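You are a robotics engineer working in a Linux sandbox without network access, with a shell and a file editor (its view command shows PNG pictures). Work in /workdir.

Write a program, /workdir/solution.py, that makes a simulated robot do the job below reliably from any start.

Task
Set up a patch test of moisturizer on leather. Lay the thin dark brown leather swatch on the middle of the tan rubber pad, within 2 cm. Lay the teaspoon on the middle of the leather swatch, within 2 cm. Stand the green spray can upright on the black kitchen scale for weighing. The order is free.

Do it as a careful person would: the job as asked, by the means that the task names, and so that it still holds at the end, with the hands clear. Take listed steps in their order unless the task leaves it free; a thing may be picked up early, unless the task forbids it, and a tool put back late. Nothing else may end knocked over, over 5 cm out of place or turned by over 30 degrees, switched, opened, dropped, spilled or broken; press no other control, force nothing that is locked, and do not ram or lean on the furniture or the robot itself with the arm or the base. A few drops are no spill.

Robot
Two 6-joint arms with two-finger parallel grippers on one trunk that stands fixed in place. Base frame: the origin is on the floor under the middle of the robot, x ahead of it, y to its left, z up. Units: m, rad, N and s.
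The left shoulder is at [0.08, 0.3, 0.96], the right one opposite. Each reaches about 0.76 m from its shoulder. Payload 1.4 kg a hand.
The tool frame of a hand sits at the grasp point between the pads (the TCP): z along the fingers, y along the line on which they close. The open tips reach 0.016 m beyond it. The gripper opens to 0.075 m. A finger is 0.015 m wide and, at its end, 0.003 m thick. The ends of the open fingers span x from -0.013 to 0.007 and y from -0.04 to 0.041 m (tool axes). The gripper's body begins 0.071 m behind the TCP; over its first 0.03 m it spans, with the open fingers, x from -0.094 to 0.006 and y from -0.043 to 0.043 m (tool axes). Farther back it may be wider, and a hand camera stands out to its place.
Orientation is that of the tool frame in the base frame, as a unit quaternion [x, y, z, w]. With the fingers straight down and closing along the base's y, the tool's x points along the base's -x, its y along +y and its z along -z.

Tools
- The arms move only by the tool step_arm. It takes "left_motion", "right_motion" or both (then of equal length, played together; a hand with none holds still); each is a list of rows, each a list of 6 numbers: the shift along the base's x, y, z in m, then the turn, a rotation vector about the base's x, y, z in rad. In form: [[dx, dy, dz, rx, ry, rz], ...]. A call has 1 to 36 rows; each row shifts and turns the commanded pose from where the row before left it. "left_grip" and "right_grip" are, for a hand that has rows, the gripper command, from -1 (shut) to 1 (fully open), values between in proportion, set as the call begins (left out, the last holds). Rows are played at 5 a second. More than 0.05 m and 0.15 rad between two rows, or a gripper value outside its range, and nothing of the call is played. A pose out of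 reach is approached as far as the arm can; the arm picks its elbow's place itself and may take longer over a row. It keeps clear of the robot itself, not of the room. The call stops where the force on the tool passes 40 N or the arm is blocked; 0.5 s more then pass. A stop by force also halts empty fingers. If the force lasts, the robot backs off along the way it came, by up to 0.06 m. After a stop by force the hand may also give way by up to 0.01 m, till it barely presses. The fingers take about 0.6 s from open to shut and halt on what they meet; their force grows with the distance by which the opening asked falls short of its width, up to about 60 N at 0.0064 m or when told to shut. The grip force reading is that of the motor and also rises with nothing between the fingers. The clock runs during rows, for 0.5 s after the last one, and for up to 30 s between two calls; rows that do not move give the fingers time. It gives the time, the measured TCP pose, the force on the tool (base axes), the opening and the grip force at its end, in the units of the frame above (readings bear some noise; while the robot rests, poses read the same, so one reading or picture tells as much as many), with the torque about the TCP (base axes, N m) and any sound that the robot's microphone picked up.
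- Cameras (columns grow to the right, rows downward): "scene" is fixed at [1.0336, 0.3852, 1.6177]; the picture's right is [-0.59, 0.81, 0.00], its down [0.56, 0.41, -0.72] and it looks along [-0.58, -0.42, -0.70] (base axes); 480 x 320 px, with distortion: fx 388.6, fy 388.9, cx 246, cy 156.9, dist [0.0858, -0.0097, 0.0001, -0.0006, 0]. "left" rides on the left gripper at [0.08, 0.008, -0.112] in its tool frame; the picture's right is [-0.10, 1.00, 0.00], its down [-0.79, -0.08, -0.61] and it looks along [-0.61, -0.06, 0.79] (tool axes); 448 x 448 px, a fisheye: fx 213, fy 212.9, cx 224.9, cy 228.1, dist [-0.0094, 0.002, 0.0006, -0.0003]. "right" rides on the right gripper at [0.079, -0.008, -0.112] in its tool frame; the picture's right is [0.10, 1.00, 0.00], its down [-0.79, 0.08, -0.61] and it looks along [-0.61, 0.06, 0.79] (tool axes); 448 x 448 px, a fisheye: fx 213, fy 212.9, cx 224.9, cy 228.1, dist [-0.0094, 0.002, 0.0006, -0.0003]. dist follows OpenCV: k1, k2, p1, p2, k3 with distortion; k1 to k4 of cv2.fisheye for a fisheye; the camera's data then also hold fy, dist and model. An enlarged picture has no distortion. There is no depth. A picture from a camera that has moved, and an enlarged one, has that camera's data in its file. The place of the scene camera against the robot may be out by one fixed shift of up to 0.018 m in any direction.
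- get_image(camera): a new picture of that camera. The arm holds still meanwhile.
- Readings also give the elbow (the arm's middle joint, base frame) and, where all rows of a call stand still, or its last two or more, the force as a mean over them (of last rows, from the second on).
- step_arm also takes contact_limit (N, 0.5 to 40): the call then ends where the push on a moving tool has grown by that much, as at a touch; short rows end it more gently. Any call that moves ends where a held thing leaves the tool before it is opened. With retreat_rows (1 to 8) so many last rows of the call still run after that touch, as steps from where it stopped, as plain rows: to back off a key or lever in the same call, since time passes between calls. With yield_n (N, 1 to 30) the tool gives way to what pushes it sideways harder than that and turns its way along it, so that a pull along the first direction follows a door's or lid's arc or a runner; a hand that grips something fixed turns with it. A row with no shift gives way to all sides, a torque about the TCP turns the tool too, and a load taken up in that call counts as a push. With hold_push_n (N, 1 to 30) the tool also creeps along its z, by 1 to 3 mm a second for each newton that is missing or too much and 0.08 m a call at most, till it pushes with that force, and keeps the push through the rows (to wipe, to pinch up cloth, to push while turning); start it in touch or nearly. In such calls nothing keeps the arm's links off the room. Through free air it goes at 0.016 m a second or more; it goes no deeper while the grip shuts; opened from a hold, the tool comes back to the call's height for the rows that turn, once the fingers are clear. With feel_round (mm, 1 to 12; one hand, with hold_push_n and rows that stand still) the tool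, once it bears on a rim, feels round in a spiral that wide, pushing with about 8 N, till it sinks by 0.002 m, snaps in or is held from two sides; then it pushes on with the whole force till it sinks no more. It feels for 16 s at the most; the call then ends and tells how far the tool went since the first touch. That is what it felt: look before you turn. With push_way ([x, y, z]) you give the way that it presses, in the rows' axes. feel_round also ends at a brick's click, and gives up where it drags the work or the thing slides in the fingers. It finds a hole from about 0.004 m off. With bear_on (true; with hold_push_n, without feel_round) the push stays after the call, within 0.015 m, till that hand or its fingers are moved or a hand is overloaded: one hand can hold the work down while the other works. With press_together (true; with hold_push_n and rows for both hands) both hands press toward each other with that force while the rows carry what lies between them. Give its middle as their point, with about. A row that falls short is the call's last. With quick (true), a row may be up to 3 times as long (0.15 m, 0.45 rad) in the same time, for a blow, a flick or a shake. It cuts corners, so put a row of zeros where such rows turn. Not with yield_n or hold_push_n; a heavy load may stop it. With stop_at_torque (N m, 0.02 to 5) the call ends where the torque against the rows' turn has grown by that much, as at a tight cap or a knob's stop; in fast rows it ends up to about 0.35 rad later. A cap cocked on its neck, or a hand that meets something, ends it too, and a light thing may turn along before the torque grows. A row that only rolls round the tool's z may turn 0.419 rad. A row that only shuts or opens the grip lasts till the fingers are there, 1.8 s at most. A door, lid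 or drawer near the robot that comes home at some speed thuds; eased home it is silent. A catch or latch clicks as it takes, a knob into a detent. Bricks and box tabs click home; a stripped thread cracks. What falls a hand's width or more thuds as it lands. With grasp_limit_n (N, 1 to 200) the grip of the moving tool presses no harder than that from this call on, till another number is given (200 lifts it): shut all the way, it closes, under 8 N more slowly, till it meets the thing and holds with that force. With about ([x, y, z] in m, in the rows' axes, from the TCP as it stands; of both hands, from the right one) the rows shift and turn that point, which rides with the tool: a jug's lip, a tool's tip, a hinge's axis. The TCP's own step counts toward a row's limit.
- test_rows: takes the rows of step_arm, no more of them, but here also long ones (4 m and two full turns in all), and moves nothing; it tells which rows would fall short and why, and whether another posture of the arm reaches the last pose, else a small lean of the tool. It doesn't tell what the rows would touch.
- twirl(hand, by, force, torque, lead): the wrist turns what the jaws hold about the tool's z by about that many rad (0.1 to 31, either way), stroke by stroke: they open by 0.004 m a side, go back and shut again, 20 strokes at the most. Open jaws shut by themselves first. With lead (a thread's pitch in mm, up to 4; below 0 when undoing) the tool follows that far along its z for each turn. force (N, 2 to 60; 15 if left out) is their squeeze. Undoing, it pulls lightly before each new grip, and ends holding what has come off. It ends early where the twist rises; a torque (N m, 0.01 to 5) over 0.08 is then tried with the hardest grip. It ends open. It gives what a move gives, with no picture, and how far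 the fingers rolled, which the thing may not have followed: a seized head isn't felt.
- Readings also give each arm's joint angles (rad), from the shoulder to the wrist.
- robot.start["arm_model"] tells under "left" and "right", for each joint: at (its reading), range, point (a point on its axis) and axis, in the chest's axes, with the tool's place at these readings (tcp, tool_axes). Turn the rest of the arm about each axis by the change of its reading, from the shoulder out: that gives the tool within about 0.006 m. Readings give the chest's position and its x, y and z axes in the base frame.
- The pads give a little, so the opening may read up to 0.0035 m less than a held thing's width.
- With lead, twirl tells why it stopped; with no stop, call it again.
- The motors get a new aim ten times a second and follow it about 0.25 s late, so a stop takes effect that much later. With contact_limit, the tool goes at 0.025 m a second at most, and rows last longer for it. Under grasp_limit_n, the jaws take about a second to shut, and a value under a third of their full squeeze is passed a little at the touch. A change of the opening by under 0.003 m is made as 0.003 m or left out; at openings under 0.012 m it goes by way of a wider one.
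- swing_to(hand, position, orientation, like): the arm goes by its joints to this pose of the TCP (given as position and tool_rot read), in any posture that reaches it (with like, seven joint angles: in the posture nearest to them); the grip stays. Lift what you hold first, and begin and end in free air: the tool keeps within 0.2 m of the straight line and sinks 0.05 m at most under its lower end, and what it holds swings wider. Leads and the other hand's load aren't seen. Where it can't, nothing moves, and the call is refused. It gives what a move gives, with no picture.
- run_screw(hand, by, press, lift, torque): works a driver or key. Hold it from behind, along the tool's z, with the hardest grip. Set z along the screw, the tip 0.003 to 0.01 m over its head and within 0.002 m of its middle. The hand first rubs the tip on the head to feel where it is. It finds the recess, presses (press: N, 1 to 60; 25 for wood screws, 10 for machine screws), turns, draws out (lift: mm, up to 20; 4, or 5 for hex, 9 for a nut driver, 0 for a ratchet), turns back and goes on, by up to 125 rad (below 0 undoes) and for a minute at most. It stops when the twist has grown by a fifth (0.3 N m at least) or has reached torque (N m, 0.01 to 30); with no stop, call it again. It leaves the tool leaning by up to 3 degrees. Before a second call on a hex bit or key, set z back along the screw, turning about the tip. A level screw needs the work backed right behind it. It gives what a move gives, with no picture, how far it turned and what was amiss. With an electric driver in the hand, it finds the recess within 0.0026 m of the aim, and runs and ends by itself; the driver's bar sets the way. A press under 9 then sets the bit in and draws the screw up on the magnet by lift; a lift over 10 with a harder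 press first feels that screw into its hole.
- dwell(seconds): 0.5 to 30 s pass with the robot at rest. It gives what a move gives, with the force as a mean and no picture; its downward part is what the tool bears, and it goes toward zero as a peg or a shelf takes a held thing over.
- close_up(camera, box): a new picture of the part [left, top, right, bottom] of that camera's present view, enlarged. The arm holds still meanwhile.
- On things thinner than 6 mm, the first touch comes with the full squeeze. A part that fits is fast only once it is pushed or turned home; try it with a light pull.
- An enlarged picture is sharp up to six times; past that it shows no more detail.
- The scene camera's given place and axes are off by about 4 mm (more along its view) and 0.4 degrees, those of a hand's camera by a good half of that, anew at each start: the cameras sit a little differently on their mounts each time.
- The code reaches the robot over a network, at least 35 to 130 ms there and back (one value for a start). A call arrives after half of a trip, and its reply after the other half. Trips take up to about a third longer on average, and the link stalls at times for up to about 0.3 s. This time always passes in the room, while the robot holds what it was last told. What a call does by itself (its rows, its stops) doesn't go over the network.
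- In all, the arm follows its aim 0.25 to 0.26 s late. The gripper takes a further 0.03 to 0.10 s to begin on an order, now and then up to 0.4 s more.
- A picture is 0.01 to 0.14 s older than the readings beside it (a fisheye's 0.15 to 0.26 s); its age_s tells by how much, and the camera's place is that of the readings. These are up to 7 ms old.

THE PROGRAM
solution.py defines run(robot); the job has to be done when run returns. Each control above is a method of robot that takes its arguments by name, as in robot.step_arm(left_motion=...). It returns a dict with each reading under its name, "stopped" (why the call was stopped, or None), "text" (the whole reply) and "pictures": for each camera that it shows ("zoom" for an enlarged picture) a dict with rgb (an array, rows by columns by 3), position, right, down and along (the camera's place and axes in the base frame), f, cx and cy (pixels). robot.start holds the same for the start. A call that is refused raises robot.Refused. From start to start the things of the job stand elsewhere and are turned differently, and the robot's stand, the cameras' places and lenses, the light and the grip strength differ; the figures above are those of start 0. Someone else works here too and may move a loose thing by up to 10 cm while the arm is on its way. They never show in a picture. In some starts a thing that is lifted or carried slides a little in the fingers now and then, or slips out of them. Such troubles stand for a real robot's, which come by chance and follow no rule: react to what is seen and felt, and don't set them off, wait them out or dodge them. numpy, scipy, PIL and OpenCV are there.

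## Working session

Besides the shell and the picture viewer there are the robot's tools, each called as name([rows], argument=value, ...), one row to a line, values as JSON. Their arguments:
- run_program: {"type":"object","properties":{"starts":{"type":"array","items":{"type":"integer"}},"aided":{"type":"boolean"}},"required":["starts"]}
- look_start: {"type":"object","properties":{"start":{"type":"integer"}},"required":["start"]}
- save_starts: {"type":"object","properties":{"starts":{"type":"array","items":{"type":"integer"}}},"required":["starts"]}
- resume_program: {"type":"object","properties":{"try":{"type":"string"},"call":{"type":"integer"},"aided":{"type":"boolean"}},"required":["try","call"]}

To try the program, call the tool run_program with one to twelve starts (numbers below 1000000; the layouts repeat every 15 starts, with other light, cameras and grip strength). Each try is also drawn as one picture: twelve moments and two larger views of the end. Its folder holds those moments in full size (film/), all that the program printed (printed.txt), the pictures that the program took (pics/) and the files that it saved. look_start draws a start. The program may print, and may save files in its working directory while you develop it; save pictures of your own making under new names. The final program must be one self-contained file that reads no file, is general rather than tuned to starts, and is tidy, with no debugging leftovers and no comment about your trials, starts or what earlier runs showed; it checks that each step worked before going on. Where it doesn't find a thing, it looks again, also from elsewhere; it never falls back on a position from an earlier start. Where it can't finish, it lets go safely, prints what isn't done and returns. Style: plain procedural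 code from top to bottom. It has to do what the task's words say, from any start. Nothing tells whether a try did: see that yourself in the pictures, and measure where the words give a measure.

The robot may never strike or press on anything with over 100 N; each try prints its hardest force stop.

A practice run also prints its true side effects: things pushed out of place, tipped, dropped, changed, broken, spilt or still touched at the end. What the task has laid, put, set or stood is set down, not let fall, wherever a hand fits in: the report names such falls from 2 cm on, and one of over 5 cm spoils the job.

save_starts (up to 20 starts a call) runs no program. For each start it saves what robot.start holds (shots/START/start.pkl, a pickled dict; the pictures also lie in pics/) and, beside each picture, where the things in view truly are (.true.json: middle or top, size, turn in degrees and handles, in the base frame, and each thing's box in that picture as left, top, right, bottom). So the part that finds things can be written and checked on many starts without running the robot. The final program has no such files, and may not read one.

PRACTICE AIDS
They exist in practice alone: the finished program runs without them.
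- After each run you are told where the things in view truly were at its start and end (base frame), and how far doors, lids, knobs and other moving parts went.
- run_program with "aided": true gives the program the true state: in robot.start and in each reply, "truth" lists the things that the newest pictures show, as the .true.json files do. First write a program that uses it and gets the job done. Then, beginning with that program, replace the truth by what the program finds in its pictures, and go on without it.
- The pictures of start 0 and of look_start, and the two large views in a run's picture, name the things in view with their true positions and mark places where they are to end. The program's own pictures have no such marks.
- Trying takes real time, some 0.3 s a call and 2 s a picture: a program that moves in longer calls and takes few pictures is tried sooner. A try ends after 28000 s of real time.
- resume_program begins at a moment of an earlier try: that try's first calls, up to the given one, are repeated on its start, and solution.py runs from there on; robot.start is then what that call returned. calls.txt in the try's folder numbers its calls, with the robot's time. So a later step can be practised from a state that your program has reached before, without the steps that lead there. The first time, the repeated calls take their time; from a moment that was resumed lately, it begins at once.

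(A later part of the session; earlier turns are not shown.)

```bash
cd /workdir && sed -n 560,950p solution.py
```

```text
            raise Setback("the can has slid down in the fingers")
        if reading["stopped"]:
            raise Setback(f"the {hand} arm was stopped: {reading['stopped']}")
        if "out of reach" in reading["text"]:
            return


def straight(start, end, step):
    twist = turn_between(start[1], end[1])
    count = int(max(np.linalg.norm(end[0] - start[0]) / step, np.linalg.norm(twist) / min(5 * step, 0.12))) + 1
    return [(start[0] + (end[0] - start[0]) * t, turn(twist * t) @ start[1]) for t in np.arange(1, count + 1) / count]


def move(robot, hand, pose, step=0.015, within=0.003, opening=None):
    """Go straight to a pose, and make up for what the soft joints fall short."""
    for _ in range(3):
        play(robot, hand, straight(tool(hand), pose, step), opening)
        if np.linalg.norm(tool(hand)[0] - pose[0]) < within:
            return
    if np.linalg.norm(tool(hand)[0] - pose[0]) > 0.015 + within:
        raise Setback(f"the {hand} arm does not get where it should")


def way(*stops):
    """Joint angles from each stop to the next."""
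    return np.vstack([np.linspace(a, b, int(np.abs(b - a).max() / 0.04) + 2)[1:] for a, b in zip(stops, stops[1:])])


def detours(hand, start, goal):
    """Indirect ways between two postures: with the arm drawn back, with the tool level, and by scattered stops."""
    drawn_back = [np.array([0, -a, b, a - b + c, 0, 0]) for a, b, c in [
        (0, 0, 0), (0.08, 0.05, 0), (0.2, 0, 0), (0.2, 0.25, 0), (0.3, 0.4, 0), (0.5, 0.3, 0), (0.6, 0.8, 0),
        (0.9, 0.8, 0), (0.4, 0, -0.4)]]
    stops = [[start + a, goal + b] for a, b in itertools.product(drawn_back, repeat=2)]
    ends = [posture(hand, q)[0] for q in (start, goal)]
    for rise, t in itertools.product((0, 0.015, 0.03, 0.06), (0, 0.3)):
        z = max(pose[0][2] for pose in ends) + rise
        stops.append([joints(hand, (at_height(a[0] + t * (b[0] - a[0]), z), a[1])) for a, b in (ends, ends[::-1])])
    rng = np.random.default_rng(0)
    stops += [[start + t * (goal - start) + rng.normal(size=6) * [0.3, 0.4, 0.4, 0.4, 0.2, 0] for t in shares]
              for shares in [(0.5,), (0.2, 0.8)] * 60]
    return [way(start, *np.clip(between, LOWEST + [0.05, 0.05, 0.4, 0.05, 0.05, 0.05], HIGHEST - 0.05), goal)
            for between in stops if all(q is not None for q in between)]


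def route(hand, goal, opening):
    """Joint angles along a short, low way to the goal that keeps clear of everything known."""
    start, held = present_joints(hand), load.get(hand)
    blocks = obstacles(hand, held[:1] if held else ())
    ends = [clearance(arm_balls(hand, q, opening, held), blocks) for q in (start, goal)]

    def shortfall(path, enough=0.035):
        """How far the way comes nearer to things than it should; at its ends it may be as near as they are."""
        steps = np.arange(len(path))
        wanted = np.minimum(enough, np.minimum(ends[0] + 0.002 * steps, ends[1] + 0.002 * steps[::-1]) - 0.004)
        return max(need - clearance(arm_balls(hand, q, opening, held), blocks) for q, need in zip(path, wanted))

    def cost(path):
        return len(path) + (200 * max(posture(hand, q)[0][0][2] for q in path[::3]) if held else 0)

    best = (shortfall(way(start, goal)), way(start, goal))
    for path in sorted(detours(hand, start, goal), key=cost) if best[0] > 0 else []:
        best = min(best, (shortfall(path), path), key=lambda pair: pair[0])
        if best[0] <= 0:
            break
    if shortfall(best[1], 0.01) > 0:
        raise Setback(f"no clear way for the {hand} arm")
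    return best[1]


def travel(robot, hand, pose, opening=None, within=0.006):
    """Go to a pose through free air."""
    goal, step = joints(hand, pose), 0.02 if hand in load else 0.04
    if goal is None:
        raise Setback(f"out of the {hand} arm's reach")
    for _ in range(3):
        poses = [tool(hand)]
        path = [posture(hand, q)[0] for q in route(hand, goal, max(gap(hand), opening or 0))]
        for here, ahead in zip(path, path[1:] + [None]):
            if (ahead is None or np.linalg.norm(ahead[0] - poses[-1][0]) > step
                    or np.linalg.norm(turn_between(poses[-1][1], ahead[1])) > 0.11):
                poses += straight(poses[-1], here, step)
        play(robot, hand, poses[1:], opening)
        short = np.linalg.norm(tool(hand)[0] - pose[0])
        if short < within:
            return
        if short < 0.04:
            return move(robot, hand, pose, within=within)
    raise Setback(f"the {hand} arm does not get where it should")


# ---------------------------------------------------------------- choosing grips

SWATCH_DIP, SWATCH_LETGO_DIP = 14 * DEG, 24 * DEG
CAN_GRIP_HEIGHT = 0.118
ARCH = np.array([-0.004, 0, 0.009])  # where the spoon's handle is pinched


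def best_of(options, what):
    """The option with the highest worth, from (room, liking, option); room counts up to 0.025."""
    options = [(min(spare, 0.025) + liking, option) for spare, liking, option in options if spare > 0.002]
    if not options:
        raise Setback(f"no way to {what}")
    return max(options, key=lambda pair: pair[0])


def outside(kind, places):
    """How far places lie beyond a flat thing's outline, as seen from above; below 0 within it."""
    sides = ConvexHull(SHAPE[kind][:, :2]).equations
    return ((np.asarray(places) - world[kind][0]) @ world[kind][1][:, :2] @ sides[:, :2].T + sides[:, 2]).max(-1)


def overlap(kind, pose, other):
    """How far a thing at this pose reaches over another."""
    points = SHAPE[kind] @ pose[1].T + pose[0]
    return -outside(other, np.linspace(points[:, None], points, 6)).min()


def run_to(kind, start, direction, limit, beyond):
    """How far it is along a line until one is this far beyond a thing's outline, or back within that."""
    steps = np.arange(0, limit + 0.001, 0.001)
    out = outside(kind, start + steps[:, None] * direction) > beyond
    return min(steps[out != out[0]], default=limit)


def awkward(hand, pose):
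    """A small cost for a wrist that is bent sideways and for an arm that is nearly straight."""
    q = joints(hand, pose)
    return 0.0 if q is None else 0.005 * abs(q[4]) + 0.3 * max(0.04 - slack(q), 0)


def yaws_toward(hand, place, step=10):
    return heading(place - BASE[hand]) + np.arange(-60, 61, step) * DEG


def swatch_laid(in_hand, yaw):
    """The held swatch's pose on the pad's middle, with the fingers toward yaw."""
    return at_height(world["pad"][0], PAD_TOP), turn((yaw - heading(in_hand[1][2])) * UP)


def swatch_laying(in_hand, yaw):
    """Tool poses that lay the held swatch on the pad's middle: far edge down, near edge down, fingers out."""
    laid, ahead = swatch_laid(in_hand, yaw), level(yaw)
    flat = join(laid, inverse(in_hand))
    hinge = np.cross(UP, ahead)
    far = laid[0] + ahead * (SHAPE["swatch"] @ laid[1].T @ ahead).max()
    dip = turn(SWATCH_DIP * hinge)
    leaning = (far + dip @ (flat[0] - far), dip @ flat[1])
    axes = pointing(yaw, SWATCH_LETGO_DIP, np.sign(flat[1][2, 1]) * np.pi / 2)
    low = (at_height(flat[0] - 0.004 * ahead, PAD_TOP + 0.022), axes)
    return leaning, low, moved(low, -0.05 * ahead)


def plan_swatch_laying(hand, in_hand):
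    """The worth of the best way to lay the held swatch, and the fingers' yaw for it."""
    blocks, options = obstacles(hand, ("swatch", "pad")), []
    for yaw in yaws_toward(hand, world["pad"][0]):
        leaning, low, out = swatch_laying(in_hand, yaw)
        spare = min(room(hand, [moved(leaning, 0.02 * UP), moved(leaning, 0.07 * UP)], blocks, 0, ("swatch", in_hand)),
                    room(hand, [moved(pose, 0.01 * UP) for pose in (low, out)] + [moved(out, 0.1 * UP)], blocks, 0.02))
        askew = abs(swatch_laid(in_hand, yaw)[1][:, 0] @ world["pad"][1][:, 0])
        options.append((spare, -awkward(hand, leaning) - 0.003 * askew, yaw))
    return best_of(options, "lay the swatch on the pad")


def plan_swatch_grip():
    """The hand and the tool pose, in the swatch's frame, to take it by its faces where it overhangs."""
    swatch, options = world["swatch"], []
    for hand in BASE:
        blocks = obstacles(hand, ("swatch", "pot"))
        for roll in (np.pi / 2, -np.pi / 2):
            grips = []
            for yaw, aside in itertools.product(yaws_toward(hand, swatch[0]), (-0.03, 0, 0.03)):
                ahead = swatch[1].T @ level(yaw)
                tip = aside * np.cross(UP, ahead) - np.sqrt(0.056 ** 2 - aside ** 2) * ahead
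                place = swatch[0] + swatch[1] @ tip
                depth = run_to("swatch", place, -level(yaw), 0.1, 0)
                if depth < 0.022 or outside("swatch", place) > -0.016:
                    continue
                grip = (tip - (TIP + max(depth - 0.032, 0)) * ahead + 0.001 * UP, pointing(heading(ahead), 0, roll))
                pose = join(swatch, grip)
                spare = min(room(hand, [pose, backed(pose, 0.07), backed(pose, 0, 0.05)], blocks, 0.06),
                            room(hand, [backed(pose, 0.06, 0.05)], blocks, 0) - 0.005)
                grips.append((spare, -awkward(hand, pose) + 0.3 * min(depth, 0.03) - 0.05 * abs(aside), grip))
            try:
                worth, grip = best_of(grips, "grip the swatch")
                options.append((1, worth + plan_swatch_laying(hand, inverse(grip))[0], (hand, grip)))
            except Setback:
                continue
    return best_of(options, "take the swatch to the pad")[1]


def swatch_strokes(goal):
    """Ways for a fingertip to slide the lying swatch toward a goal: (what it gains, where it lands, its stroke).

    It pushes square on a rear edge, on the pad or up to the pad, or else drags on top, where it slips part of the way.
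    """
    middle, axes = world["swatch"]
    offset, length = at_height(goal - middle, 0), apart(goal, middle)
    on_top = middle - 0.025 * offset / length + 0.002 * UP
    strokes = [(min(0.15 * length, 0.006), on_top, offset * min(1.8, 0.07 / length))]
    for quarter, aside in itertools.product(range(4), (0, 0.015, -0.015)):
        ahead = level(heading(axes[:, 0]) + quarter * np.pi / 2)
        edge = middle + aside * np.cross(UP, ahead) - SHAPE["swatch"][:, quarter % 2].max() * ahead
        need = np.clip(offset @ ahead, 0, 0.09)
        if outside("pad", edge - 0.011 * ahead) < -0.002:
            start, stroke = at_height(edge - 0.011 * ahead, PAD_TOP), need + 0.006
        elif outside("pad", edge) > 0.008:
            need = run_to("pad", edge, ahead, need, 0.004)
            start, stroke = at_height(edge - 0.024 * ahead, TABLE), need + 0.017
        else:
            continue
        if need > 0.004:
            strokes.append((length - apart(offset, need * ahead) - 0.1 * abs(aside), start, stroke * ahead))
    return strokes


def plan_swatch_slide(goal):
    """The hand, the tool pose at which its shut fingertips land, and their stroke, to slide the swatch."""
    options = []
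    for (gain, start, stroke), hand in itertools.product(swatch_strokes(goal), BASE):
        blocks = obstacles(hand, ("swatch", "pad", "table"))
        for pitch, yaw in itertools.product(np.arange(45, 91, 7.5) * DEG, yaws_toward(hand, start, 20)):
            axes = pointing(yaw, pitch)
            pose = (start - TIP * axes[:, 2], axes)
            path = [moved(pose, t * stroke) for t in (0, 0.33, 0.67, 1)]
            spare = room(hand, path + [backed(pose, 0.03, 0.03), moved(path[-1], 0.03 * UP)], blocks, 0)
            options.append((spare, 2 * gain + 0.03 * pitch - awkward(hand, pose), (hand, pose, stroke)))
    return best_of(options, "slide the swatch")[1]


def scale_pan():
    """The middle of the weighing pan. The scale's display is at its -y end."""
    return join(world["scale"], (np.array([0, 0.018, 0.018]), np.eye(3)))[0]


def on_pan(place, within):
    return np.abs((place - scale_pan()) @ world["scale"][1])[:2].max() < within


def over_scale(hand, pose):
    """Where a can is held before it is stood at this tool pose: higher, and nearer to the shoulder."""
    return moved(pose, 0.04 * UP - 0.02 * level(heading(pose[0] - BASE[hand])))


def can_standings(hand, in_hand, blocks, lean, doubt):
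    """Options (room, liking, the can's pose) to set the held can on the pan, with its top leaning toward the arm."""
    options = []
    for dx, dy in itertools.product(np.arange(-0.048 - doubt, 0.041, 0.008), (-0.032, -0.016, 0, 0.016, 0.032)):
        foot, off_middle = scale_pan() + world["scale"][1] @ [dx, dy, 0], np.hypot(abs(dx) + 0.6 * doubt, dy)
        for yaw in heading(foot - BASE[hand]) + np.arange(-30, 31, 7.5) * DEG:
            stood = (foot, turn(lean * np.cross(level(yaw), UP)) @ turn((yaw - heading(in_hand[1][2])) * UP))
            pose = join(stood, inverse(in_hand))
            spare = room(hand, [pose, over_scale(hand, pose), backed(pose, 0.06, 0.02)], blocks, OPEN)
            options.append((spare, -awkward(hand, pose) - 14 * off_middle ** 2 - 1.6 * lean ** 2, stood))
    return options


def plan_can_standing(hand, in_hand, start, doubt=0.0, leans=(0,)):
    """The worth of the best way to stand the held can on the scale from a tool pose, and the can's pose there.

    The scale's distance may be out by doubt. A slight lean adds reach; the can rights itself when it is let go.
    """
    blocks, options, start = obstacles(hand, ("can", "scale")), [], joints(hand, start)
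    for lean in leans:
        if all(min(spare, 0.025) + liking < 0.01 for spare, liking, stood in options):
            options += can_standings(hand, in_hand, blocks, lean, doubt)
    options = sorted((o for o in options if o[0] > 0), key=lambda o: -min(o[0], 0.025) - o[1])[:25]
    for k, (spare, liking, stood) in enumerate(options):
        path = way(start, joints(hand, over_scale(hand, join(stood, inverse(in_hand))))) if start is not None else []
        blocked = any(clearance(arm_balls(hand, q, 0.05, ("can", in_hand)), blocks) < 0 for q in path[::2])
        options[k] = (spare, liking - 0.012 * blocked, stood)
    return best_of(options, "stand the can on the scale")


def plan_can_rest(hand, in_hand):
    """The held can's pose on the nearest clear place, on the table or on the scale."""
    can, options = join(tool(hand), in_hand), []
    blocks = {TABLE: obstacles(hand, ("can", "table")), SCALE_TOP: obstacles(hand, ("can", "table", "scale"))}
    for dx, dy in itertools.product(np.arange(-0.09, 0.091, 0.01), repeat=2):
        foot = can[0] + [dx, dy, 0]
        z = SCALE_TOP if on_pan(foot, 0.04) else TABLE
        stood = (at_height(foot, z), turn(np.cross(can[1][:, 2], UP)) @ can[1])
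        pose = join(stood, inverse(in_hand))
        if foot[0] > min(world["can"][0][0], world["pad"][0][0]) - 0.03:
            spare = room(hand, [pose, moved(pose, 0.03 * UP)], blocks[z], OPEN, ("can", in_hand))
            options.append((spare - 0.006, -np.hypot(dx, dy), stood))
    return best_of(options, "put the can down")[1]


def can_nearing(hand, pose, back):
    """A tool pose drawn back from a grip on the can: level where it stands, and less steep where it lies."""
    if pose[1][2, 2] > -0.5:
        return moved(pose, -back * level(heading(pose[1][:, 2])))
    rise = 10 * back * max(-pose[1][2, 2] - 0.7, 0) * np.cross(level(heading(pose[0] - BASE[hand])), UP)
    return backed((pose[0], turn(rise) @ pose[1]), back)


def can_grips(hand, can, pitch, blocks, height=CAN_GRIP_HEIGHT, roll=0.0):
    """Options (room, liking, tool pose in the can's frame) to grip a can; the fingers dip footward by pitch."""
    options = []
    for yaw in (-0.22, 0, 0.22) if lying(can) else yaws_toward(hand, can[0]) - heading(can[1][:, 0]):
        grip = backed((height * UP, pointing(yaw, pitch, roll)), 0.004 * lying(can))
        pose = join(can, grip)
        path = [can_nearing(hand, pose, back) for back in (0, 0.05, 0.1)] + [moved(pose, 0.04 * UP)]
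        options.append((room(hand, path, blocks, OPEN), -awkward(hand, pose), grip))
    return options


def plan_can_grip():
    """The hand and the tool pose, in the can's frame, to take it round its body so that it can be stood."""
    can, options = world["can"], []
    for hand, pitch in itertools.product(BASE, np.array([0, 4, 8, 12, 16]) * DEG):
        try:
            blocks = obstacles(hand, ("can", "table") if lying(can) else ("can",))
            worth, grip = best_of(can_grips(hand, can, pitch, blocks), "grip the can")
            lifted = moved(join(can, grip), 0.04 * UP)
            options.append((1, worth + plan_can_standing(hand, inverse(grip), lifted, 0.024)[0], (hand, grip)))
        except Setback:
            continue
    return best_of(options, "take the can to the scale")[1]


def plan_can_relay(hand, in_hand):
    """The worth of the best place to lay the held can so that it can be taken from straight above, and its pose there."""
    blocks, options = obstacles(hand, ("can", "table")), []
    for dx, dy, yaw in itertools.product((0.05, 0.08, 0.11, 0.14), np.arange(-0.15, 0.16, 0.05),
                                         np.arange(-120, 121, 15) * DEG):
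        can = lying_can(np.array([table["edge"] + dx, BASE[hand][1] + dy, TABLE]), yaw)
        pose = join(can, inverse(in_hand))
        spare = room(hand, [pose, moved(pose, 0.04 * UP), backed(pose, 0.05)], blocks, OPEN, ("can", in_hand))
        if spare > 0:
            spare = min(spare, max(option[0] for option in can_grips(hand, can, 4 * DEG, blocks)))
            options.append((spare, 0.05 * dx - 0.01 * apart(can[0], world["can"][0]) - awkward(hand, pose), can))
    return best_of(options, "lay the can within easy reach")


def plan_can_fetch():
    """The hand and the tool pose, in the can's frame, to take a lying can in a way that only serves to move it."""
    options = []
    styles = [(-52, 0.035, 0), (-45, 0.06, 0), (-30, 0.07, 0), (-15, 0.07, 0), (0, 0.07, 0)]
    styles += [(pitch, CAN_GRIP_HEIGHT, np.pi) for pitch in (0, 15, 30, 45)]
    for hand, (pitch, height, roll) in itertools.product(BASE, styles):
        try:
            grips = can_grips(hand, world["can"], pitch * DEG, obstacles(hand, ("can", "table")), height, roll)
            worth, grip = best_of(grips, "grip the can")
            options.append((1, worth + plan_can_relay(hand, inverse(grip))[0] + 0.1 * height, (hand, grip)))
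        except Setback:
            continue
    return best_of(options, "take up the lying can")[1]


def spoon_laying(in_hand, axes):
    """The tool pose, with these axes, at which the held spoon lies on the middle of the swatch."""
    return world["swatch"][0] + 0.002 * UP - axes @ in_hand[0], axes


def plan_spoon_laying(hand, in_hand, axes, tilts=(0,)):
    """The worth of the best way to turn the tool's axes to lay the spoon, and the axes then."""
    blocks, options = obstacles(hand, ("spoon", "swatch", "pad", "table")), []
    along = axes @ in_hand[1][:, 0]
    hinge = np.cross(UP, level(heading(along)))
    for yaw, tilt in itertools.product(np.arange(0, 360, 10) * DEG, tilts):
        pose = spoon_laying(in_hand, turn(yaw * UP) @ turn((np.arcsin(along[2]) + tilt) * hinge) @ axes)
        spare = room(hand, [pose, moved(pose, 0.035 * UP), backed(pose, 0.03, 0.04)], blocks, 0.03, ("spoon", in_hand))
        across = abs(np.sin(heading(along) + yaw - heading(world["swatch"][1][:, 0])))
        options.append((spare, -awkward(hand, pose) - 0.012 * max(across - 0.5, 0) - 0.4 * abs(tilt), pose[1]))
    return best_of(options, "lay the spoon on the swatch")


def plan_spoon_grip():
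    """The hand and the tool pose, in the spoon's frame, to pinch the arch of its handle."""
    spoon, options = world["spoon"], []
    for hand, pitch, yaw, roll in itertools.product(BASE, np.arange(45, 91, 5) * DEG, (0, np.pi), (0, np.pi)):
        axes = pointing(yaw, pitch, roll)
        grip = (at_height(ARCH, 0.002) - TIP * axes[:, 2], axes)
        pose = join(spoon, grip)
        spare = room(hand, [pose, moved(pose, 0.04 * UP), backed(pose, 0.03, 0.04)],
                     obstacles(hand, ("spoon", "swatch", "pad", "table")), 0.04)
        try:
            if spare > 0:
                liking = plan_spoon_laying(hand, inverse(grip), pose[1])[0] - awkward(hand, pose)
                options.append((spare, liking - 0.01 * abs(pitch - 70 * DEG), (hand, grip)))
        except Setback:
            continue
    return best_of(options, "take the spoon to the swatch")[1]


# ---------------------------------------------------------------- finding things

# The share of a thing's outline that has to be seen, and the share at which no other place is tried.
```

```bash
cd /workdir && sed -n 950,1325p solution.py
```

```text
# The share of a thing's outline that has to be seen, and the share at which no other place is tried.
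ENOUGH = {"pad": 0.45, "scale": 0.45, "swatch": 0.45, "can": 0.55, "spoon": 0.45}
SURE = {"pad": 0.65, "scale": 0.7, "swatch": 0.8, "can": 0.72, "spoon": 0.8}
SLABS = ("pad", "scale")
FLAT = ("swatch", *SLABS)
NEARBY = (0.008, 0.008, 0.008, 0, 0, 0.06)
HAND_ERROR = np.array([0.013, 0.013, 0.008, 0.04, 0.04, 0.04])
latest = {}  # each camera's latest whole picture, as it came
missed = []  # poses at which the spoon seemed to lie, but could not be taken


def placed(camera, picture):
    """A hand's picture with the camera where the tool is taken to be."""
    if camera == "scene":
        return picture
    twist, place = bias[camera][1], np.array(reading[camera + "_position"])
    return dict(picture, position=tool(camera)[0] + twist @ (picture["position"] - place),
                **{axis: twist @ picture[axis] for axis in ("right", "down", "along")})


def look(robot, camera, white=None):
    reply = robot.get_image(camera=camera)
    latest[camera] = develop(placed(camera, reply["pictures"][camera]), white)
    return latest[camera]


def close_view(robot, camera, kind, pose, margin=0.03):
    """An enlarged picture of a thing; None where that place is out of the camera's sight."""
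    whole = latest[camera]
    pixels = project(whole, SHAPE[kind] @ pose[1].T + pose[0])
    if in_picture(whole, pixels).mean() < 0.4:
        return None
    if camera != "scene":
        return whole
    border = margin * whole["f"] / np.linalg.norm(pose[0] - whole["position"])
    corners = np.clip([pixels.min(0) - border, pixels.max(0) + border], 0, whole["rgb"].shape[1::-1])
    reply = robot.close_up(camera=camera, box=[int(v) for v in corners.ravel()])
    return develop(reply["pictures"]["zoom"], whole["white"])


def ground_under(place, kinds):
    """The height of the table, or of the first of these flat things that lies at a place."""
    for kind in kinds:
        if kind in world and world[kind][0][2] < TABLE + 0.03 and outside(kind, place) < 0:
            return world[kind][0][2] + SHAPE[kind][:, 2].max()
    return TABLE


def surface(kind, pose):
    """The height of a resting thing's own origin; the mean of both levels where the swatch lies across an edge."""
    if kind == "can":
        middle = pose[0] + 0.09 * lying(pose) * pose[1][:, 2]
        return ground_under(middle, FLAT) + CAN_RADIUS * lying(pose)
    if kind != "swatch":
        return TABLE
    if raised(pose) and ("pot" not in world or apart(pose[0], world["pot"][0]) < (0.035 if kind in fallen else 0.11)):
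        return POT_TOP
    z = ground_under(pose[0], SLABS)
    return z + 0.008 * (z == TABLE and "pad" in world and overlap(kind, pose, "pad") > 0.003)


def spoon_resting(pose, eye):
    """The spoon's pose with the end of its handle and its bowl each slid onto the ground, along lines from an eye."""
    feet = []
    for x in (-0.058, 0.046):
        foot = pose[0] + x * pose[1][:, 0]
        slid = [foot + (foot - eye) * (z - foot[2]) / (foot - eye)[2] for z in (PAD_TOP, TABLE)]
        z = ground_under(np.mean(slid, 0), FLAT)
        feet.append(foot + (foot - eye) * (z - foot[2]) / (foot - eye)[2])
    along = (feet[1] - feet[0]) / np.linalg.norm(feet[1] - feet[0])
    return np.mean(feet, 0) + 0.006 * along, turn(np.cross(pose[1][:, 0], along)) @ pose[1]


def settled(kind, pose):
    """The pose in which a thing would come to rest from this one."""
    if kind == "can" and lying(pose):
        axes = pointing(heading(pose[1][:, 2]), 0)
    else:
        axes = turn(heading(pose[1][:, 0]) * UP)
    if kind == "spoon":
        return spoon_resting((pose[0], axes), pose[0] + 10 * UP)
    return at_height(pose[0], surface(kind, (pose[0], axes))), axes


def resting(view, kind, pose):
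    """A fitted pose slid along the line of sight onto what the thing rests on."""
    if kind == "spoon":
        return spoon_resting(pose, view["position"])
    ray = pose[0] + pose[1] @ SHAPE[kind].mean(0) - view["position"]
    return moved(pose, ray * (surface(kind, pose) - pose[0][2]) / ray[2])


def face_scale(view, pose):
    """The scale's pose turned so that its display is at the -y end."""
    strip = np.array([[(x, y, 0.018) for x in np.linspace(-0.025, 0.025, 15) for y in (-0.09, -0.085, -0.08)]])
    poses = [pose, (pose[0], turn(np.pi * UP) @ pose[1])]
    tones = [sample(view["tone"], project(view, strip @ axes.T + place))[0] for place, axes in poses]
    return poses[int(np.argmax([np.mean(tone[:, 0] - 4 * tone[:, 1]) for tone in tones]))]


def fits_both_ways(view, kind, guess, spread):
    """A list of fits: one from the guess, and where a thing's two ends may be mistaken for each other, one turned round."""
    found = [fit(view, kind, guess, spread)]
    if kind in ("swatch", "spoon") or kind == "can" and lying(guess):
        place, axes = found[0][0]
        found.append(fit(view, kind, (place + 0.21 * (kind == "can") * axes[:, 2], turn(np.pi * UP) @ axes), spread))
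    return found


def times_missed(spoon):
    """How often the spoon could not be taken at about this pose."""
    return sum(apart(spoon[0], place) < 0.02 and spoon[1][:, 0] @ axes[:, 0] > 0.9 for place, axes in missed)


def measure(robot, camera, kind, guess):
    """A resting thing's pose from a close view near the guess, and the share of its outline seen."""
    view = close_view(robot, camera, kind, guess)
    if view is None:
        return guess, 0.0
    spread, found = NEARBY if camera == "scene" else (0.006, 0.006, 0.001, 0, 0, 0.06), []
    if kind == "spoon":
        guess, spread = resting(view, kind, guess), np.add(spread, (0, 0, 0, 0.12, 0.12, 0))
    for fitted, share in fits_both_ways(view, kind, guess, spread):
        pose = resting(view, kind, fitted)
        if kind == "swatch":
            share *= leathery(view, fitted)
        if kind == "spoon":
            share -= 0.2 * min(times_missed(pose), 2)
        if kind == "scale":  # the grippers are just as black
            pose, share = face_scale(view, pose), min(share * black_at_ends(view, pose), in_plain_sight(view, kind, pose))
        found.append((pose, share))
    return max(found, key=lambda pair: pair[1])


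def spoon_guesses(robot, camera):
    """Rough poses of the spoon: from round where it last was, from the whole picture, and from enlarged parts of that."""
    last = [world["spoon"][0]] if "spoon" in world else []
    parts = [world["pad"][0]] if "pad" in world else []
    parts += [np.array([table["edge"] + x, y, TABLE]) for x in (0.08, 0.24) for y in (0.3, 0.5, 0.1, -0.1)]
    for place in last + [None] + parts if camera == "scene" else [None]:
        view = latest[camera] if place is None else close_view(robot, camera, "pad", (place, np.eye(3)), 0.04)
        found = candidates(view, "spoon", TABLE + 0.004, table["edge"], 5 if place is None else 2) if view else []
        yield from (pose for score, pose in found if score > max(0.3 * found[0][0], 0.03))


def guesses(view, kind):
    """Rough poses of a thing from a whole picture, the likeliest first."""
    found = candidates(view, kind, PAD_TOP if kind == "swatch" else TABLE, table["edge"], 10)
    if kind == "scale":
        found = [(score * in_plain_sight(view, kind, pose), pose) for score, pose in found]
    found = sorted(found, key=lambda pair: -pair[0])[:3 if kind in SLABS else 2]
    if kind == "swatch":
        found += candidates(view, kind, POT_TOP, table["edge"], 2)
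    if kind == "can":
        found += candidates(view, kind, TABLE, table["edge"], 3, upright=True)
    else:
        turned = itertools.product(found, [90]) if kind in SLABS else itertools.product(found[:1], range(30, 180, 30))
        found += [(score, (place, turn(angle * DEG * UP) @ axes)) for (score, (place, axes)), angle in turned]
    ranked = []
    for score, pose in found:
        if score > 0.25 * max(pair[0] for pair in found):
            upright = kind == "can" and not lying(pose)
            loose = 0.025 if upright else 0.018 if kind in SLABS else 0.007
            pose, share = fit(view, kind, pose, (loose, loose, 0.005, 0, 0, 0 if upright else 0.06))
            ranked.append((score ** 0.5 * share + (upright or raised(pose)), pose))
            if upright:  # with its foot hidden, it stands nearer than it seems
                ranked.append((1, moved(pose, 0.06 * level(heading(view["position"] - pose[0])))))
    return [pose for worth, pose in sorted(ranked, key=lambda pair: -pair[0])]


def find(robot, camera, kind):
    """A thing's pose by a camera's latest picture: where it last was, else anywhere. None where it is not seen."""
    pose, share = measure(robot, camera, kind, settled(kind, world[kind])) if kind in world else (None, 0.0)
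    if share >= SURE[kind]:
        return pose
    to_beat = max(share + 0.1, 0.62 if kind == "spoon" else 0)
    for guess in spoon_guesses(robot, camera) if kind == "spoon" else guesses(latest[camera], kind):
        if kind == "can" and lying(guess) and share > 0.4 and not lying(pose):
            break  # the upper part of a standing can looks much like a lying one
        other = measure(robot, camera, kind, guess)
        if apart(other[0][0], guess[0]) > 0.015:
            other = measure(robot, camera, kind, other[0])
        if other[1] > to_beat:
            pose, share = other
            to_beat = share
        if share >= SURE[kind] + 0.15 * (kind in SLABS):  # two sides of a slab also fit when it is turned across
            break
    doubted = kind == "spoon" and camera == "scene" and missed
    return pose if share >= (SURE if doubted else ENOUGH)[kind] else None


def note(kind, pose):
    world[kind] = pose
    if kind == "swatch" and raised(pose) and kind not in fallen:
        world["pot"] = (at_height(pose[0], TABLE), np.eye(3))


def survey(robot):
    """Note where the scene camera sees the things that no hand holds. Gives those that it does not see."""
    view, unseen = look(robot, "scene"), []
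    table.setdefault("edge", table_edge(view))
    for kind in SHAPE:
        if kind not in [held[0] for held in load.values()]:
            pose = find(robot, "scene", kind)
            if pose is None:
                unseen.append(kind)
            else:
                note(kind, pose)
    return unseen


def confirm(robot, kind):
    """Raise a setback where a thing is seen to have left its place."""
    pose, share = measure(robot, "scene", kind, world[kind])
    if share < SURE[kind]:
        look(robot, "scene")
        pose = find(robot, "scene", kind)
    if pose is not None and apart(pose[0], world[kind][0]) > (0.016 if kind in ("scale", "can") else 0.008):
        note(kind, pose)
        raise Setback(f"the {kind} has been moved")


def correct_hand(hand, change):
    """The hand's camera sees the things moved by this change: the tool is truly moved the other way."""
    now = tool(hand)
    true = join(inverse(change), now)
    bias[hand] = (bias[hand][0] + true[0] - now[0], true[1] @ now[1].T @ bias[hand][1])


def landmarks(view, hand, without=None):
    """The known things at rest that a hand's picture should show."""
    held = load[hand][0] if hand in load else None
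    return {kind: pose for kind, pose in world.items() if kind in SHAPE and kind not in (held, without)
            and in_picture(view, project(view, SHAPE[kind] @ pose[1].T + pose[0])).mean() > 0.3}


def edge_on(view, kind):
    """Whether a flat thing is seen from so low that its outline would fit any line."""
    return kind != "can" and (view["position"] - world[kind][0])[2] < 0.21 * apart(view["position"], world[kind][0])


def orient_hand(robot, hand, without=None):
    """Correct where the tool is taken to be, by whatever known things its camera sees."""
    view = look(robot, hand)
    things = landmarks(view, hand, without)
    if things:
        change, shares = fit_together(view, things, view["position"], HAND_ERROR)
        if max(shares.values()) > 0.5:
            correct_hand(hand, change)


def locate_hand(robot, hand, kind, loose=1.0):
    """Correct where the tool is taken to be: by all that its camera sees, then by the thing that it is to work on.

    Later looks from closer by are less loose. They show little of the table, and the hand shades the thing.
    """
    view = look(robot, hand, latest[hand]["white"] if loose < 1 else None)
    things = {other: pose for other, pose in landmarks(view, hand).items() if other == kind or not edge_on(view, other)}
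    if kind not in things:
        raise Setback(f"the {kind} is out of the {hand} hand's sight")
    change, shares = fit_together(view, things, view["position"], loose * HAND_ERROR)
    seen, share = fit(view, kind, join(change, world[kind]), (0.003, 0.003, 0.002, 0.004, 0.004, 0.01))
    if kind == "spoon" and share < SURE[kind]:
        propped, better = fit(view, kind, seen, (0.004, 0.004, 0.003, 0.06, 0.06, 0.07))
        if better > max(share + 0.12, 0.6):
            seen, share, world[kind] = propped, better, join(inverse(change), propped)
    if max(share, shares[kind]) < (0.3 if kind == "swatch" else ENOUGH[kind]) * (1 + loose) / 2:
        if kind == "spoon":
            missed.append(world[kind])
        raise Setback(f"the {hand} hand does not see the {kind} where it should be")
    correct_hand(hand, join(seen, inverse(world[kind])))


def between_fingers(hand, seen_from):
    """How far along the tool's y the latest picture, taken at that tool pose, shows the middle between the fingers."""
    view, shifts = latest[hand], np.linspace(-0.005, 0.005, 41)

    def brightness(y):
        points = np.array([[(-0.005, y + shift, z) for z in np.linspace(-0.008, 0.012, 12)] for shift in shifts])
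        return sample(view["tone"], project(view, points @ seen_from[1].T + seen_from[0]))[..., 0].mean(1)

    steps = [brightness(side * (gap(hand) / 2 - 0.001)) - brightness(side * (gap(hand) / 2 + 0.001)) for side in (1, -1)]
    edges = [shifts[step.argmax()] for step in steps if step.max() > 0.2]
    return np.mean(edges) if len(edges) == 2 and np.ptp(edges) < 0.003 else 0.0


def see_load(robot, hand, camera, spread):
    """Measure how the held thing sits in the hand."""
    kind, in_hand = load[hand]
    guess = join(tool(hand), in_hand)
    view = close_view(robot, camera, kind, guess, 0.04) if camera == "scene" else look(robot, hand)
    if view is not None:
        change, shares = fit_together(view, {kind: guess}, tool(hand)[0], spread)
        if shares[kind] >= ENOUGH[kind]:
            load[hand] = (kind, join(inverse(tool(hand)), join(change, guess)))


def hidden(hand, q, places):
    """The share of these places on the table that an arm in this posture hides from the scene camera."""
    eye, balls = latest["scene"]["position"], arm_balls(hand, q, OPEN)
    rays = places.reshape(-1, 3) - eye
    rays /= np.linalg.norm(rays, axis=1, keepdims=True)
    beside = np.linalg.norm(np.cross(rays[:, None], balls[:, :3] - eye), axis=-1) - balls[:, 3]
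    return (beside.min(1) < 0.01).mean()


def in_plain_sight(view, kind, pose):
    """The share of a flat thing at this pose that the arms do not now hide from a camera."""
    if view.get("model") == "fisheye":
        return 1.0
    places = pose[0] + np.sqrt(np.linspace(0.1, 0.9, 5))[:, None, None] * (SHAPE[kind] @ pose[1].T)
    return max(1 - sum(hidden(hand, present_joints(hand), places) for hand in BASE), 0.0)


def folded(hand, swing):
    """Joint angles with the hand drawn in and high, turned outward by swing."""
    return np.array([swing if hand == "left" else -swing, -0.35, 1.75, 1.2, 0, 0])


def craned(hand, swing):
    """Joint angles with the hand's camera high up and looking inward, the arm turned outward by swing."""
    side = 1 if hand == "left" else -1
    return np.array([side * swing, -0.1, 1.05, 1.3, 0, side * 1.85])


def park(robot, hand):
    """Fold an arm away, where it hides least."""
    blocks, work_area = obstacles(hand), grid(TABLE, 0.04)[5:18, 5:31]

    def cost(q):
        return hidden(hand, q, work_area) + 0.01 * abs(q[0]) + (clearance(arm_balls(hand, q, OPEN), blocks) < 0.05)

    goal = min((folded(hand, swing) for swing in (0.2, 0.5, 0.8, 1.1, 1.4, -0.2)), key=cost)
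    if np.abs(present_joints(hand) - goal).max() > 0.15:
        travel(robot, hand, posture(hand, goal)[0], within=0.03)
    bias[hand] = (bias[hand][0], np.eye(3))


def lookouts(kind):
    """Hands and tool poses from which to look for a thing."""
    if kind != "spoon":
        stances = [(craned, -0.35), (craned, 0.2), (folded, -0.4)]
        return [(hand, posture(hand, stance(hand, swing))[0]) for stance, swing in stances for hand in BASE]
    poses, places = [], [world[kind][0]] if kind in world else []
    places += [np.array([table["edge"] + x, y, TABLE]) for y in (0.3, 0.5, 0.1, -0.1) for x in (0.08, 0.22)]
    for place in places:
        hand = min(BASE, key=lambda h: apart(BASE[h], place))
        yaw = heading(place - BASE[hand])
        over = at_height(place - 0.04 * level(yaw), TABLE + 0.13)
        views = [(over, pointing(yaw, pitch * DEG)) for pitch in (60, 50, 40)]
        poses += [(hand, pose) for pose in views if room(hand, [pose], obstacles(hand), OPEN) > 0.015][:1]
    return poses


def search(robot, kind):
    """Look for a thing with the hands' cameras, until it is seen clearly from nearby. Tells whether it was found."""
    best, best_worth = None, 0.0
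    for hand, lookout in lookouts(kind):
        try:
            travel(robot, hand, lookout, opening=OPEN, within=0.03)
        except Setback:
            continue
        orient_hand(robot, hand, kind)
        eye = look(robot, hand)["position"]
        pose = find(robot, hand, kind)
        worth = measure(robot, hand, kind, pose)[1] - max(apart(pose[0], eye) - 0.5, 0) if pose else 0.0
        if worth > best_worth:
            best, best_worth = pose, worth
        park(robot, hand)
        if best_worth >= SURE[kind]:
            break
    if best is not None:
        note(kind, best)
    return best is not None
```

```bash
cd /workdir && sed -n 1325,1630p solution.py
```

```text
# ---------------------------------------------------------------- the steps

def grip(robot, hand, kind, force=200):
    """Shut the fingers, and check by their opening that they hold the thing."""
    play(robot, hand, [], opening=0, still=7, grasp_limit_n=force)
    if not WIDTH[kind][0] < gap(hand) < WIDTH[kind][1]:
        raise Setback(f"the {hand} hand has missed the {kind}")
    load[hand] = (kind, join(inverse(tool(hand)), world[kind]))


def lower(robot, hand, pose, beyond=0.02):
    """Go down to a pose in small steps, or up to so far beyond it, until the tool or its load is felt to rest."""
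    start, heights = tool(hand)[0] - pose[0], []
    for _ in range(45):
        now = tool(hand)
        height = now[0][2] - pose[0][2]
        heights.append(height)
        stalled = sum(before - height < 0.003 for before in heights[:-1])
        if stalled >= (3 if height < 0.008 else 8):
            return
        if height < -beyond:
            break
        step = 0.008 if height > 0.025 else 0.004
        aim = pose[0] + start * np.clip((height - step - 0.008) / max(start[2] - 0.008, 0.001), 0, 1)
        play(robot, hand, [moved(now, at_height(aim - now[0], 0) * (0.7 if height > 0.004 else 0) - step * UP)])
    raise Setback(f"the {hand} hand feels nothing to rest on")


def withdraw(robot, hand):
    """Take an empty hand away from what it worked on."""
    for back in (0.065, 0.045, 0.025):
        pose = backed(tool(hand), back, 0.02)
        if room(hand, [pose], obstacles(hand, SHAPE), gap(hand)) > 0.005:
            return move(robot, hand, pose, step=0.012, within=0.02)


def let_go(robot, hand, opening):
    kind, in_hand = load.pop(hand)
    world[kind] = join(tool(hand), in_hand)
    fallen.discard(kind)
    play(robot, hand, [], opening=opening, still=3)
    withdraw(robot, hand)


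def take_swatch(robot, hand, hold):
    """Take the swatch by its faces, where it overhangs the pot."""
    pose = join(world["swatch"], hold)
    travel(robot, hand, backed(pose, 0.06, 0.05), opening=0)
    confirm(robot, "swatch")
    locate_hand(robot, hand, "swatch")
    move(robot, hand, backed(pose, 0.07))
    play(robot, hand, [], opening=0.06, still=2)
    confirm(robot, "swatch")
    move(robot, hand, pose, step=0.01, within=0.002)
    confirm(robot, "swatch")
    grip(robot, hand, "swatch")


def lay_swatch(robot, hand):
    """Set the swatch's far edge on the pad, ease the near edge down, and draw the fingers out."""
    yaw = plan_swatch_laying(hand, load[hand][1])[1]
    travel(robot, hand, moved(swatch_laying(load[hand][1], yaw)[0], 0.045 * UP))
    confirm(robot, "pad")
    locate_hand(robot, hand, "pad")
    for height in (0.015, 0):
        see_load(robot, hand, "scene", (0.01, 0.01, 0.001, 0.02, 0.02, 0.1))
        leaning, low, out = swatch_laying(load[hand][1], yaw)
        move(robot, hand, moved(leaning, height * UP), step=0.008)
        confirm(robot, "pad")
    world["swatch"] = swatch_laid(load.pop(hand)[1], yaw)
    move(robot, hand, low, step=0.005, within=0.006, opening=0.024)
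    move(robot, hand, out, step=0.008, within=0.012)
    move(robot, hand, moved(out, 0.06 * UP), within=0.02)


def slide_swatch(robot, goal):
    """Slide the lying swatch toward a goal with the fingertips."""
    hand, pose, stroke = plan_swatch_slide(goal)
    travel(robot, hand, backed(pose, 0.03, 0.03), opening=0)
    locate_hand(robot, hand, "swatch")
    move(robot, hand, moved(pose, 0.022 * UP), step=0.008, within=0.005)
    landing = pose[0] + TIP * pose[1][:, 2]
    if landing[2] < TABLE + 0.001 and outside("pad", world["swatch"][0]) < -0.005:
        move(robot, hand, moved(pose, 0.007 * UP), step=0.008, within=0.003)
    else:
        lower(robot, hand, pose)
    if abs(tool(hand)[0][2] - pose[0][2] - 0.003) < 0.009:
        if outside("swatch", landing) < 0:
            play(robot, hand, straight(tool(hand), moved(tool(hand), -0.025 * UP), 0.01))
        start, asked = tool(hand)[0], np.zeros(3)
        for _ in range(10):
            rest = at_height(pose[0] + stroke - tool(hand)[0], 0)
            if rest @ stroke < 0.003 * np.linalg.norm(stroke) or apart(asked, tool(hand)[0] - start) > 0.07:
                break
            rest *= min(0.8, 0.03 / np.linalg.norm(rest))
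            play(robot, hand, straight(tool(hand), moved(tool(hand), rest), 0.006))
            asked += rest
        # The arm is sprung by as much as it trails; that is taken back before the fingers lift.
        play(robot, hand, straight(tool(hand), moved(tool(hand), at_height(tool(hand)[0] - start - asked, 0)), 0.015))
    move(robot, hand, moved(tool(hand), 0.035 * UP), within=0.015)


def take_can(robot, hand, hold):
    """Take the can round its body, below its button and collar."""
    pose, upright = join(world["can"], hold), not lying(world["can"])
    travel(robot, hand, moved(can_nearing(hand, pose, 0.1), 0.02 * upright * UP), opening=OPEN)
    for loose, back in [(1.0, 0.055), (0.4, 0.045)]:
        if upright:
            confirm(robot, "can")
        locate_hand(robot, hand, "can", loose)
        move(robot, hand, can_nearing(hand, pose, back))
    move(robot, hand, pose, step=0.01)
    locate_hand(robot, hand, "can", 0.2)
    if apart(tool(hand)[0], pose[0]) > 0.004:
        move(robot, hand, pose, step=0.01)
    grip(robot, hand, "can")


def rest_can(robot, hand):
    """Stand a can that has slid down in the fingers on the nearest clear place."""
    axes = load[hand][1][1]
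    load[hand] = ("can", (-np.interp(gap(hand), (0.03, 0.04, 0.051), (0.21, 0.177, 0.125)) * axes[:, 2], axes))
    see_load(robot, hand, hand, (0.008, 0.008, 0.012, 0.15, 0.15, 0))
    see_load(robot, hand, "scene", (0.006, 0.006, 0.003, 0.06, 0.06, 0))
    pose = join(plan_can_rest(hand, load[hand][1]), inverse(load[hand][1]))
    if apart(pose[0], tool(hand)[0]) > 0.02:
        move(robot, hand, moved(tool(hand), 0.025 * UP), step=0.008, within=0.01)
        height = max(pose[0][2] + 0.02, tool(hand)[0][2])
        move(robot, hand, (at_height(pose[0], height), pose[1]), step=0.008, within=0.01)
    play(robot, hand, straight(tool(hand), (at_height(pose[0], tool(hand)[0][2]), pose[1]), 0.008))
    lower(robot, hand, pose, 0.05)
    let_go(robot, hand, OPEN)


def relay_can(robot, hand):
    """Lay a toppled can where it can be gripped in a way that lets it be stood."""
    pose = join(plan_can_relay(hand, load[hand][1])[1], inverse(load[hand][1]))
    travel(robot, hand, moved(pose, 0.04 * UP), within=0.012)
    lower(robot, hand, pose, 0.04)
    let_go(robot, hand, OPEN)


def stand_can(robot, hand):
    """Stand the can on the pan, as near to its middle as the arm reaches safely."""
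    stood = plan_can_standing(hand, load[hand][1], tool(hand), leans=(0, 2.5 * DEG, 4.5 * DEG))[1]
    travel(robot, hand, over_scale(hand, join(stood, inverse(load[hand][1]))), within=0.02)
    confirm(robot, "scale")
    see_load(robot, hand, hand, (0.004, 0.004, 0.01, 0.06, 0.06, 0))
    see_load(robot, hand, "scene", (0.006, 0.006, 0.002, 0.02, 0.02, 0))
    pose = join(stood, inverse(load[hand][1]))
    if room(hand, [pose], obstacles(hand, ("can", "scale")), OPEN) < 0:
        raise Setback("the can has shifted in the fingers")
    play(robot, hand, straight(tool(hand), (tool(hand)[0], pose[1]), 0.008))
    lower(robot, hand, pose)
    confirm(robot, "scale")
    let_go(robot, hand, OPEN)


def take_spoon(robot, hand, hold):
    """Pinch the arch of the spoon's handle, with the fingertips down on the ground."""
    travel(robot, hand, backed(join(world["spoon"], hold), 0.03, 0.03), opening=0.045)
    locate_hand(robot, hand, "spoon")
    # The handle rolls if one finger meets it early, and the fingertips stick once they touch down.
    for attempt in range(3):
        move(robot, hand, moved(join(world["spoon"], hold), 0.022 * UP), step=0.008, within=0.005, opening=0.028)
        seen_from = tool(hand)
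        locate_hand(robot, hand, "spoon", 0.4)
        aside = (-between_fingers(hand, seen_from) * np.array([0, 1, 0]), np.eye(3))
        lower(robot, hand, join(join(world["spoon"], hold), aside))
        play(robot, hand, [moved(tool(hand), 0.008 * UP)])
        locate_hand(robot, hand, "spoon", 0.2)
        if abs(join(inverse(join(world["spoon"], hold)), tool(hand))[0][1] - aside[0][1]) < 0.0017 + 0.0005 * attempt:
            break
    grip(robot, hand, "spoon", 25)
    missed.clear()


def lay_spoon(robot, hand):
    """Lower the spoon onto the middle of the swatch until it rests."""
    see_load(robot, hand, hand, (0.004, 0.004, 0.002, 0.06, 0.06, 0.06))
    axes = plan_spoon_laying(hand, load[hand][1], tool(hand)[1], np.arange(-8, 9, 4) * DEG)[1]
    travel(robot, hand, moved(spoon_laying(load[hand][1], axes), 0.035 * UP))
    locate_hand(robot, hand, "swatch")
    see_load(robot, hand, hand, (0.004, 0.004, 0.002, 0.06, 0.06, 0.06))
    lower(robot, hand, spoon_laying(load[hand][1], axes))
    let_go(robot, hand, 0.024)


def carry(robot, hand, put):
    """Lift the held thing and put it in its place. Where that fails again and again, put it back."""
    taken = tool(hand)
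    for attempt in range(7):
        try:
            if hangs_by_neck(hand):
                return rest_can(robot, hand)
            move(robot, hand, moved(tool(hand), (0.02 if attempt else 0.04) * UP), within=0.03 if attempt else 0.008)
            if attempt > 1:
                travel(robot, hand, moved(taken, 0.04 * UP), within=0.02)
            if attempt > 4:
                lower(robot, hand, taken)
                return let_go(robot, hand, min(gap(hand) + 0.04, OPEN))
            if attempt:
                survey(robot)
            return put(robot, hand)
        except (Setback, robot.Refused, ValueError, LookupError) as trouble:
            if hand not in load:
                raise
            print(trouble)


def bring(robot, plan, take, put):
    """Take a thing and put it in its place. The hand ends empty, whatever happens."""
    hand, hold = plan
    try:
        take(robot, hand, hold)
        carry(robot, hand, put)
    except (Setback, robot.Refused) as trouble:
        print(trouble)
        play(robot, hand, [], opening=min(gap(hand) + 0.024, OPEN), still=3)
        withdraw(robot, hand)
        bias[hand] = (np.zeros(3), np.eye(3))
    if hand in load:
        try:
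            lower(robot, hand, moved(tool(hand), (TABLE - join(tool(hand), load[hand][1])[0][2]) * UP), 0.06)
        finally:
            let_go(robot, hand, min(gap(hand) + 0.04, OPEN))


def do_step(robot, kind):
    if kind == "spoon":
        try:
            plan = plan_spoon_grip()
        except Setback:
            missed.append(world["spoon"])
            raise
        bring(robot, plan, take_spoon, lay_spoon)
    elif kind == "can":
        try:
            plan, put = plan_can_grip(), stand_can
        except Setback:
            if not lying(world["can"]):
                raise
            plan, put = plan_can_fetch(), relay_can
        bring(robot, plan, take_can, put)
    elif raised(world["swatch"]):
        bring(robot, plan_swatch_grip(), take_swatch, lay_swatch)
    else:
        slide_swatch(robot, world["pad"][0])


# ---------------------------------------------------------------- the job

PLACE = {"swatch": "pad", "can": "scale", "spoon": "swatch"}


def in_place(kind):
    """Whether a thing was last seen where it belongs. What has fallen there is set down anew, if it can be gripped."""
    if kind in fallen and kind != "swatch":
        return False
    if kind == "can":
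        return not lying(world["can"]) and on_pan(world["can"][0], 0.058)
    return apart(world[kind][0], world[PLACE[kind]][0]) < 0.014 and world[kind][0][2] < TABLE + 0.03


def begin(robot):
    for record in (reading, world, table, load, fallen, latest, missed):
        record.clear()
    reading.update(robot.start)
    latest["scene"] = robot.start["pictures"]["scene"]
    bias.update({hand: (np.zeros(3), np.eye(3)) for hand in BASE})


def clear_arms(robot):
    for hand in BASE:
        if tool(hand)[0][2] < 0.97:
            move(robot, hand, (at_height(tool(hand)[0], 1.0), tool(hand)[1]), step=0.03, within=0.02)
        park(robot, hand)


def run(robot):
    """Round by round: clear the arms away, look at everything, and do the first step that is not seen to be done."""
    begin(robot)
    undone, tries, misses = list(PLACE), dict.fromkeys(PLACE, 0), dict.fromkeys(SHAPE, 0)
    for _ in range(28):
        try:
            clear_arms(robot)
            unseen = [kind for kind in survey(robot) if misses[kind] > 1 or not search(robot, kind)]
            for kind in unseen:
                misses[kind] += 1
            seen = [kind for kind in PLACE if kind not in unseen and PLACE[kind] not in unseen]
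            undone = [kind for kind in PLACE if kind not in seen or not in_place(kind)]
            ready = [kind for kind in undone if kind in seen and tries[kind] < 10 and PLACE[kind] not in undone]
            if not ready and all(misses[kind] > 1 for kind in unseen):
                break
            if ready:
                tries[ready[0]] += 1
                do_step(robot, ready[0])
        except (Setback, robot.Refused, ValueError, LookupError) as trouble:
            print(trouble)
    if undone:
        print("Not done:", ", ".join(f"the {kind} on the {PLACE[kind]}" for kind in undone))
```

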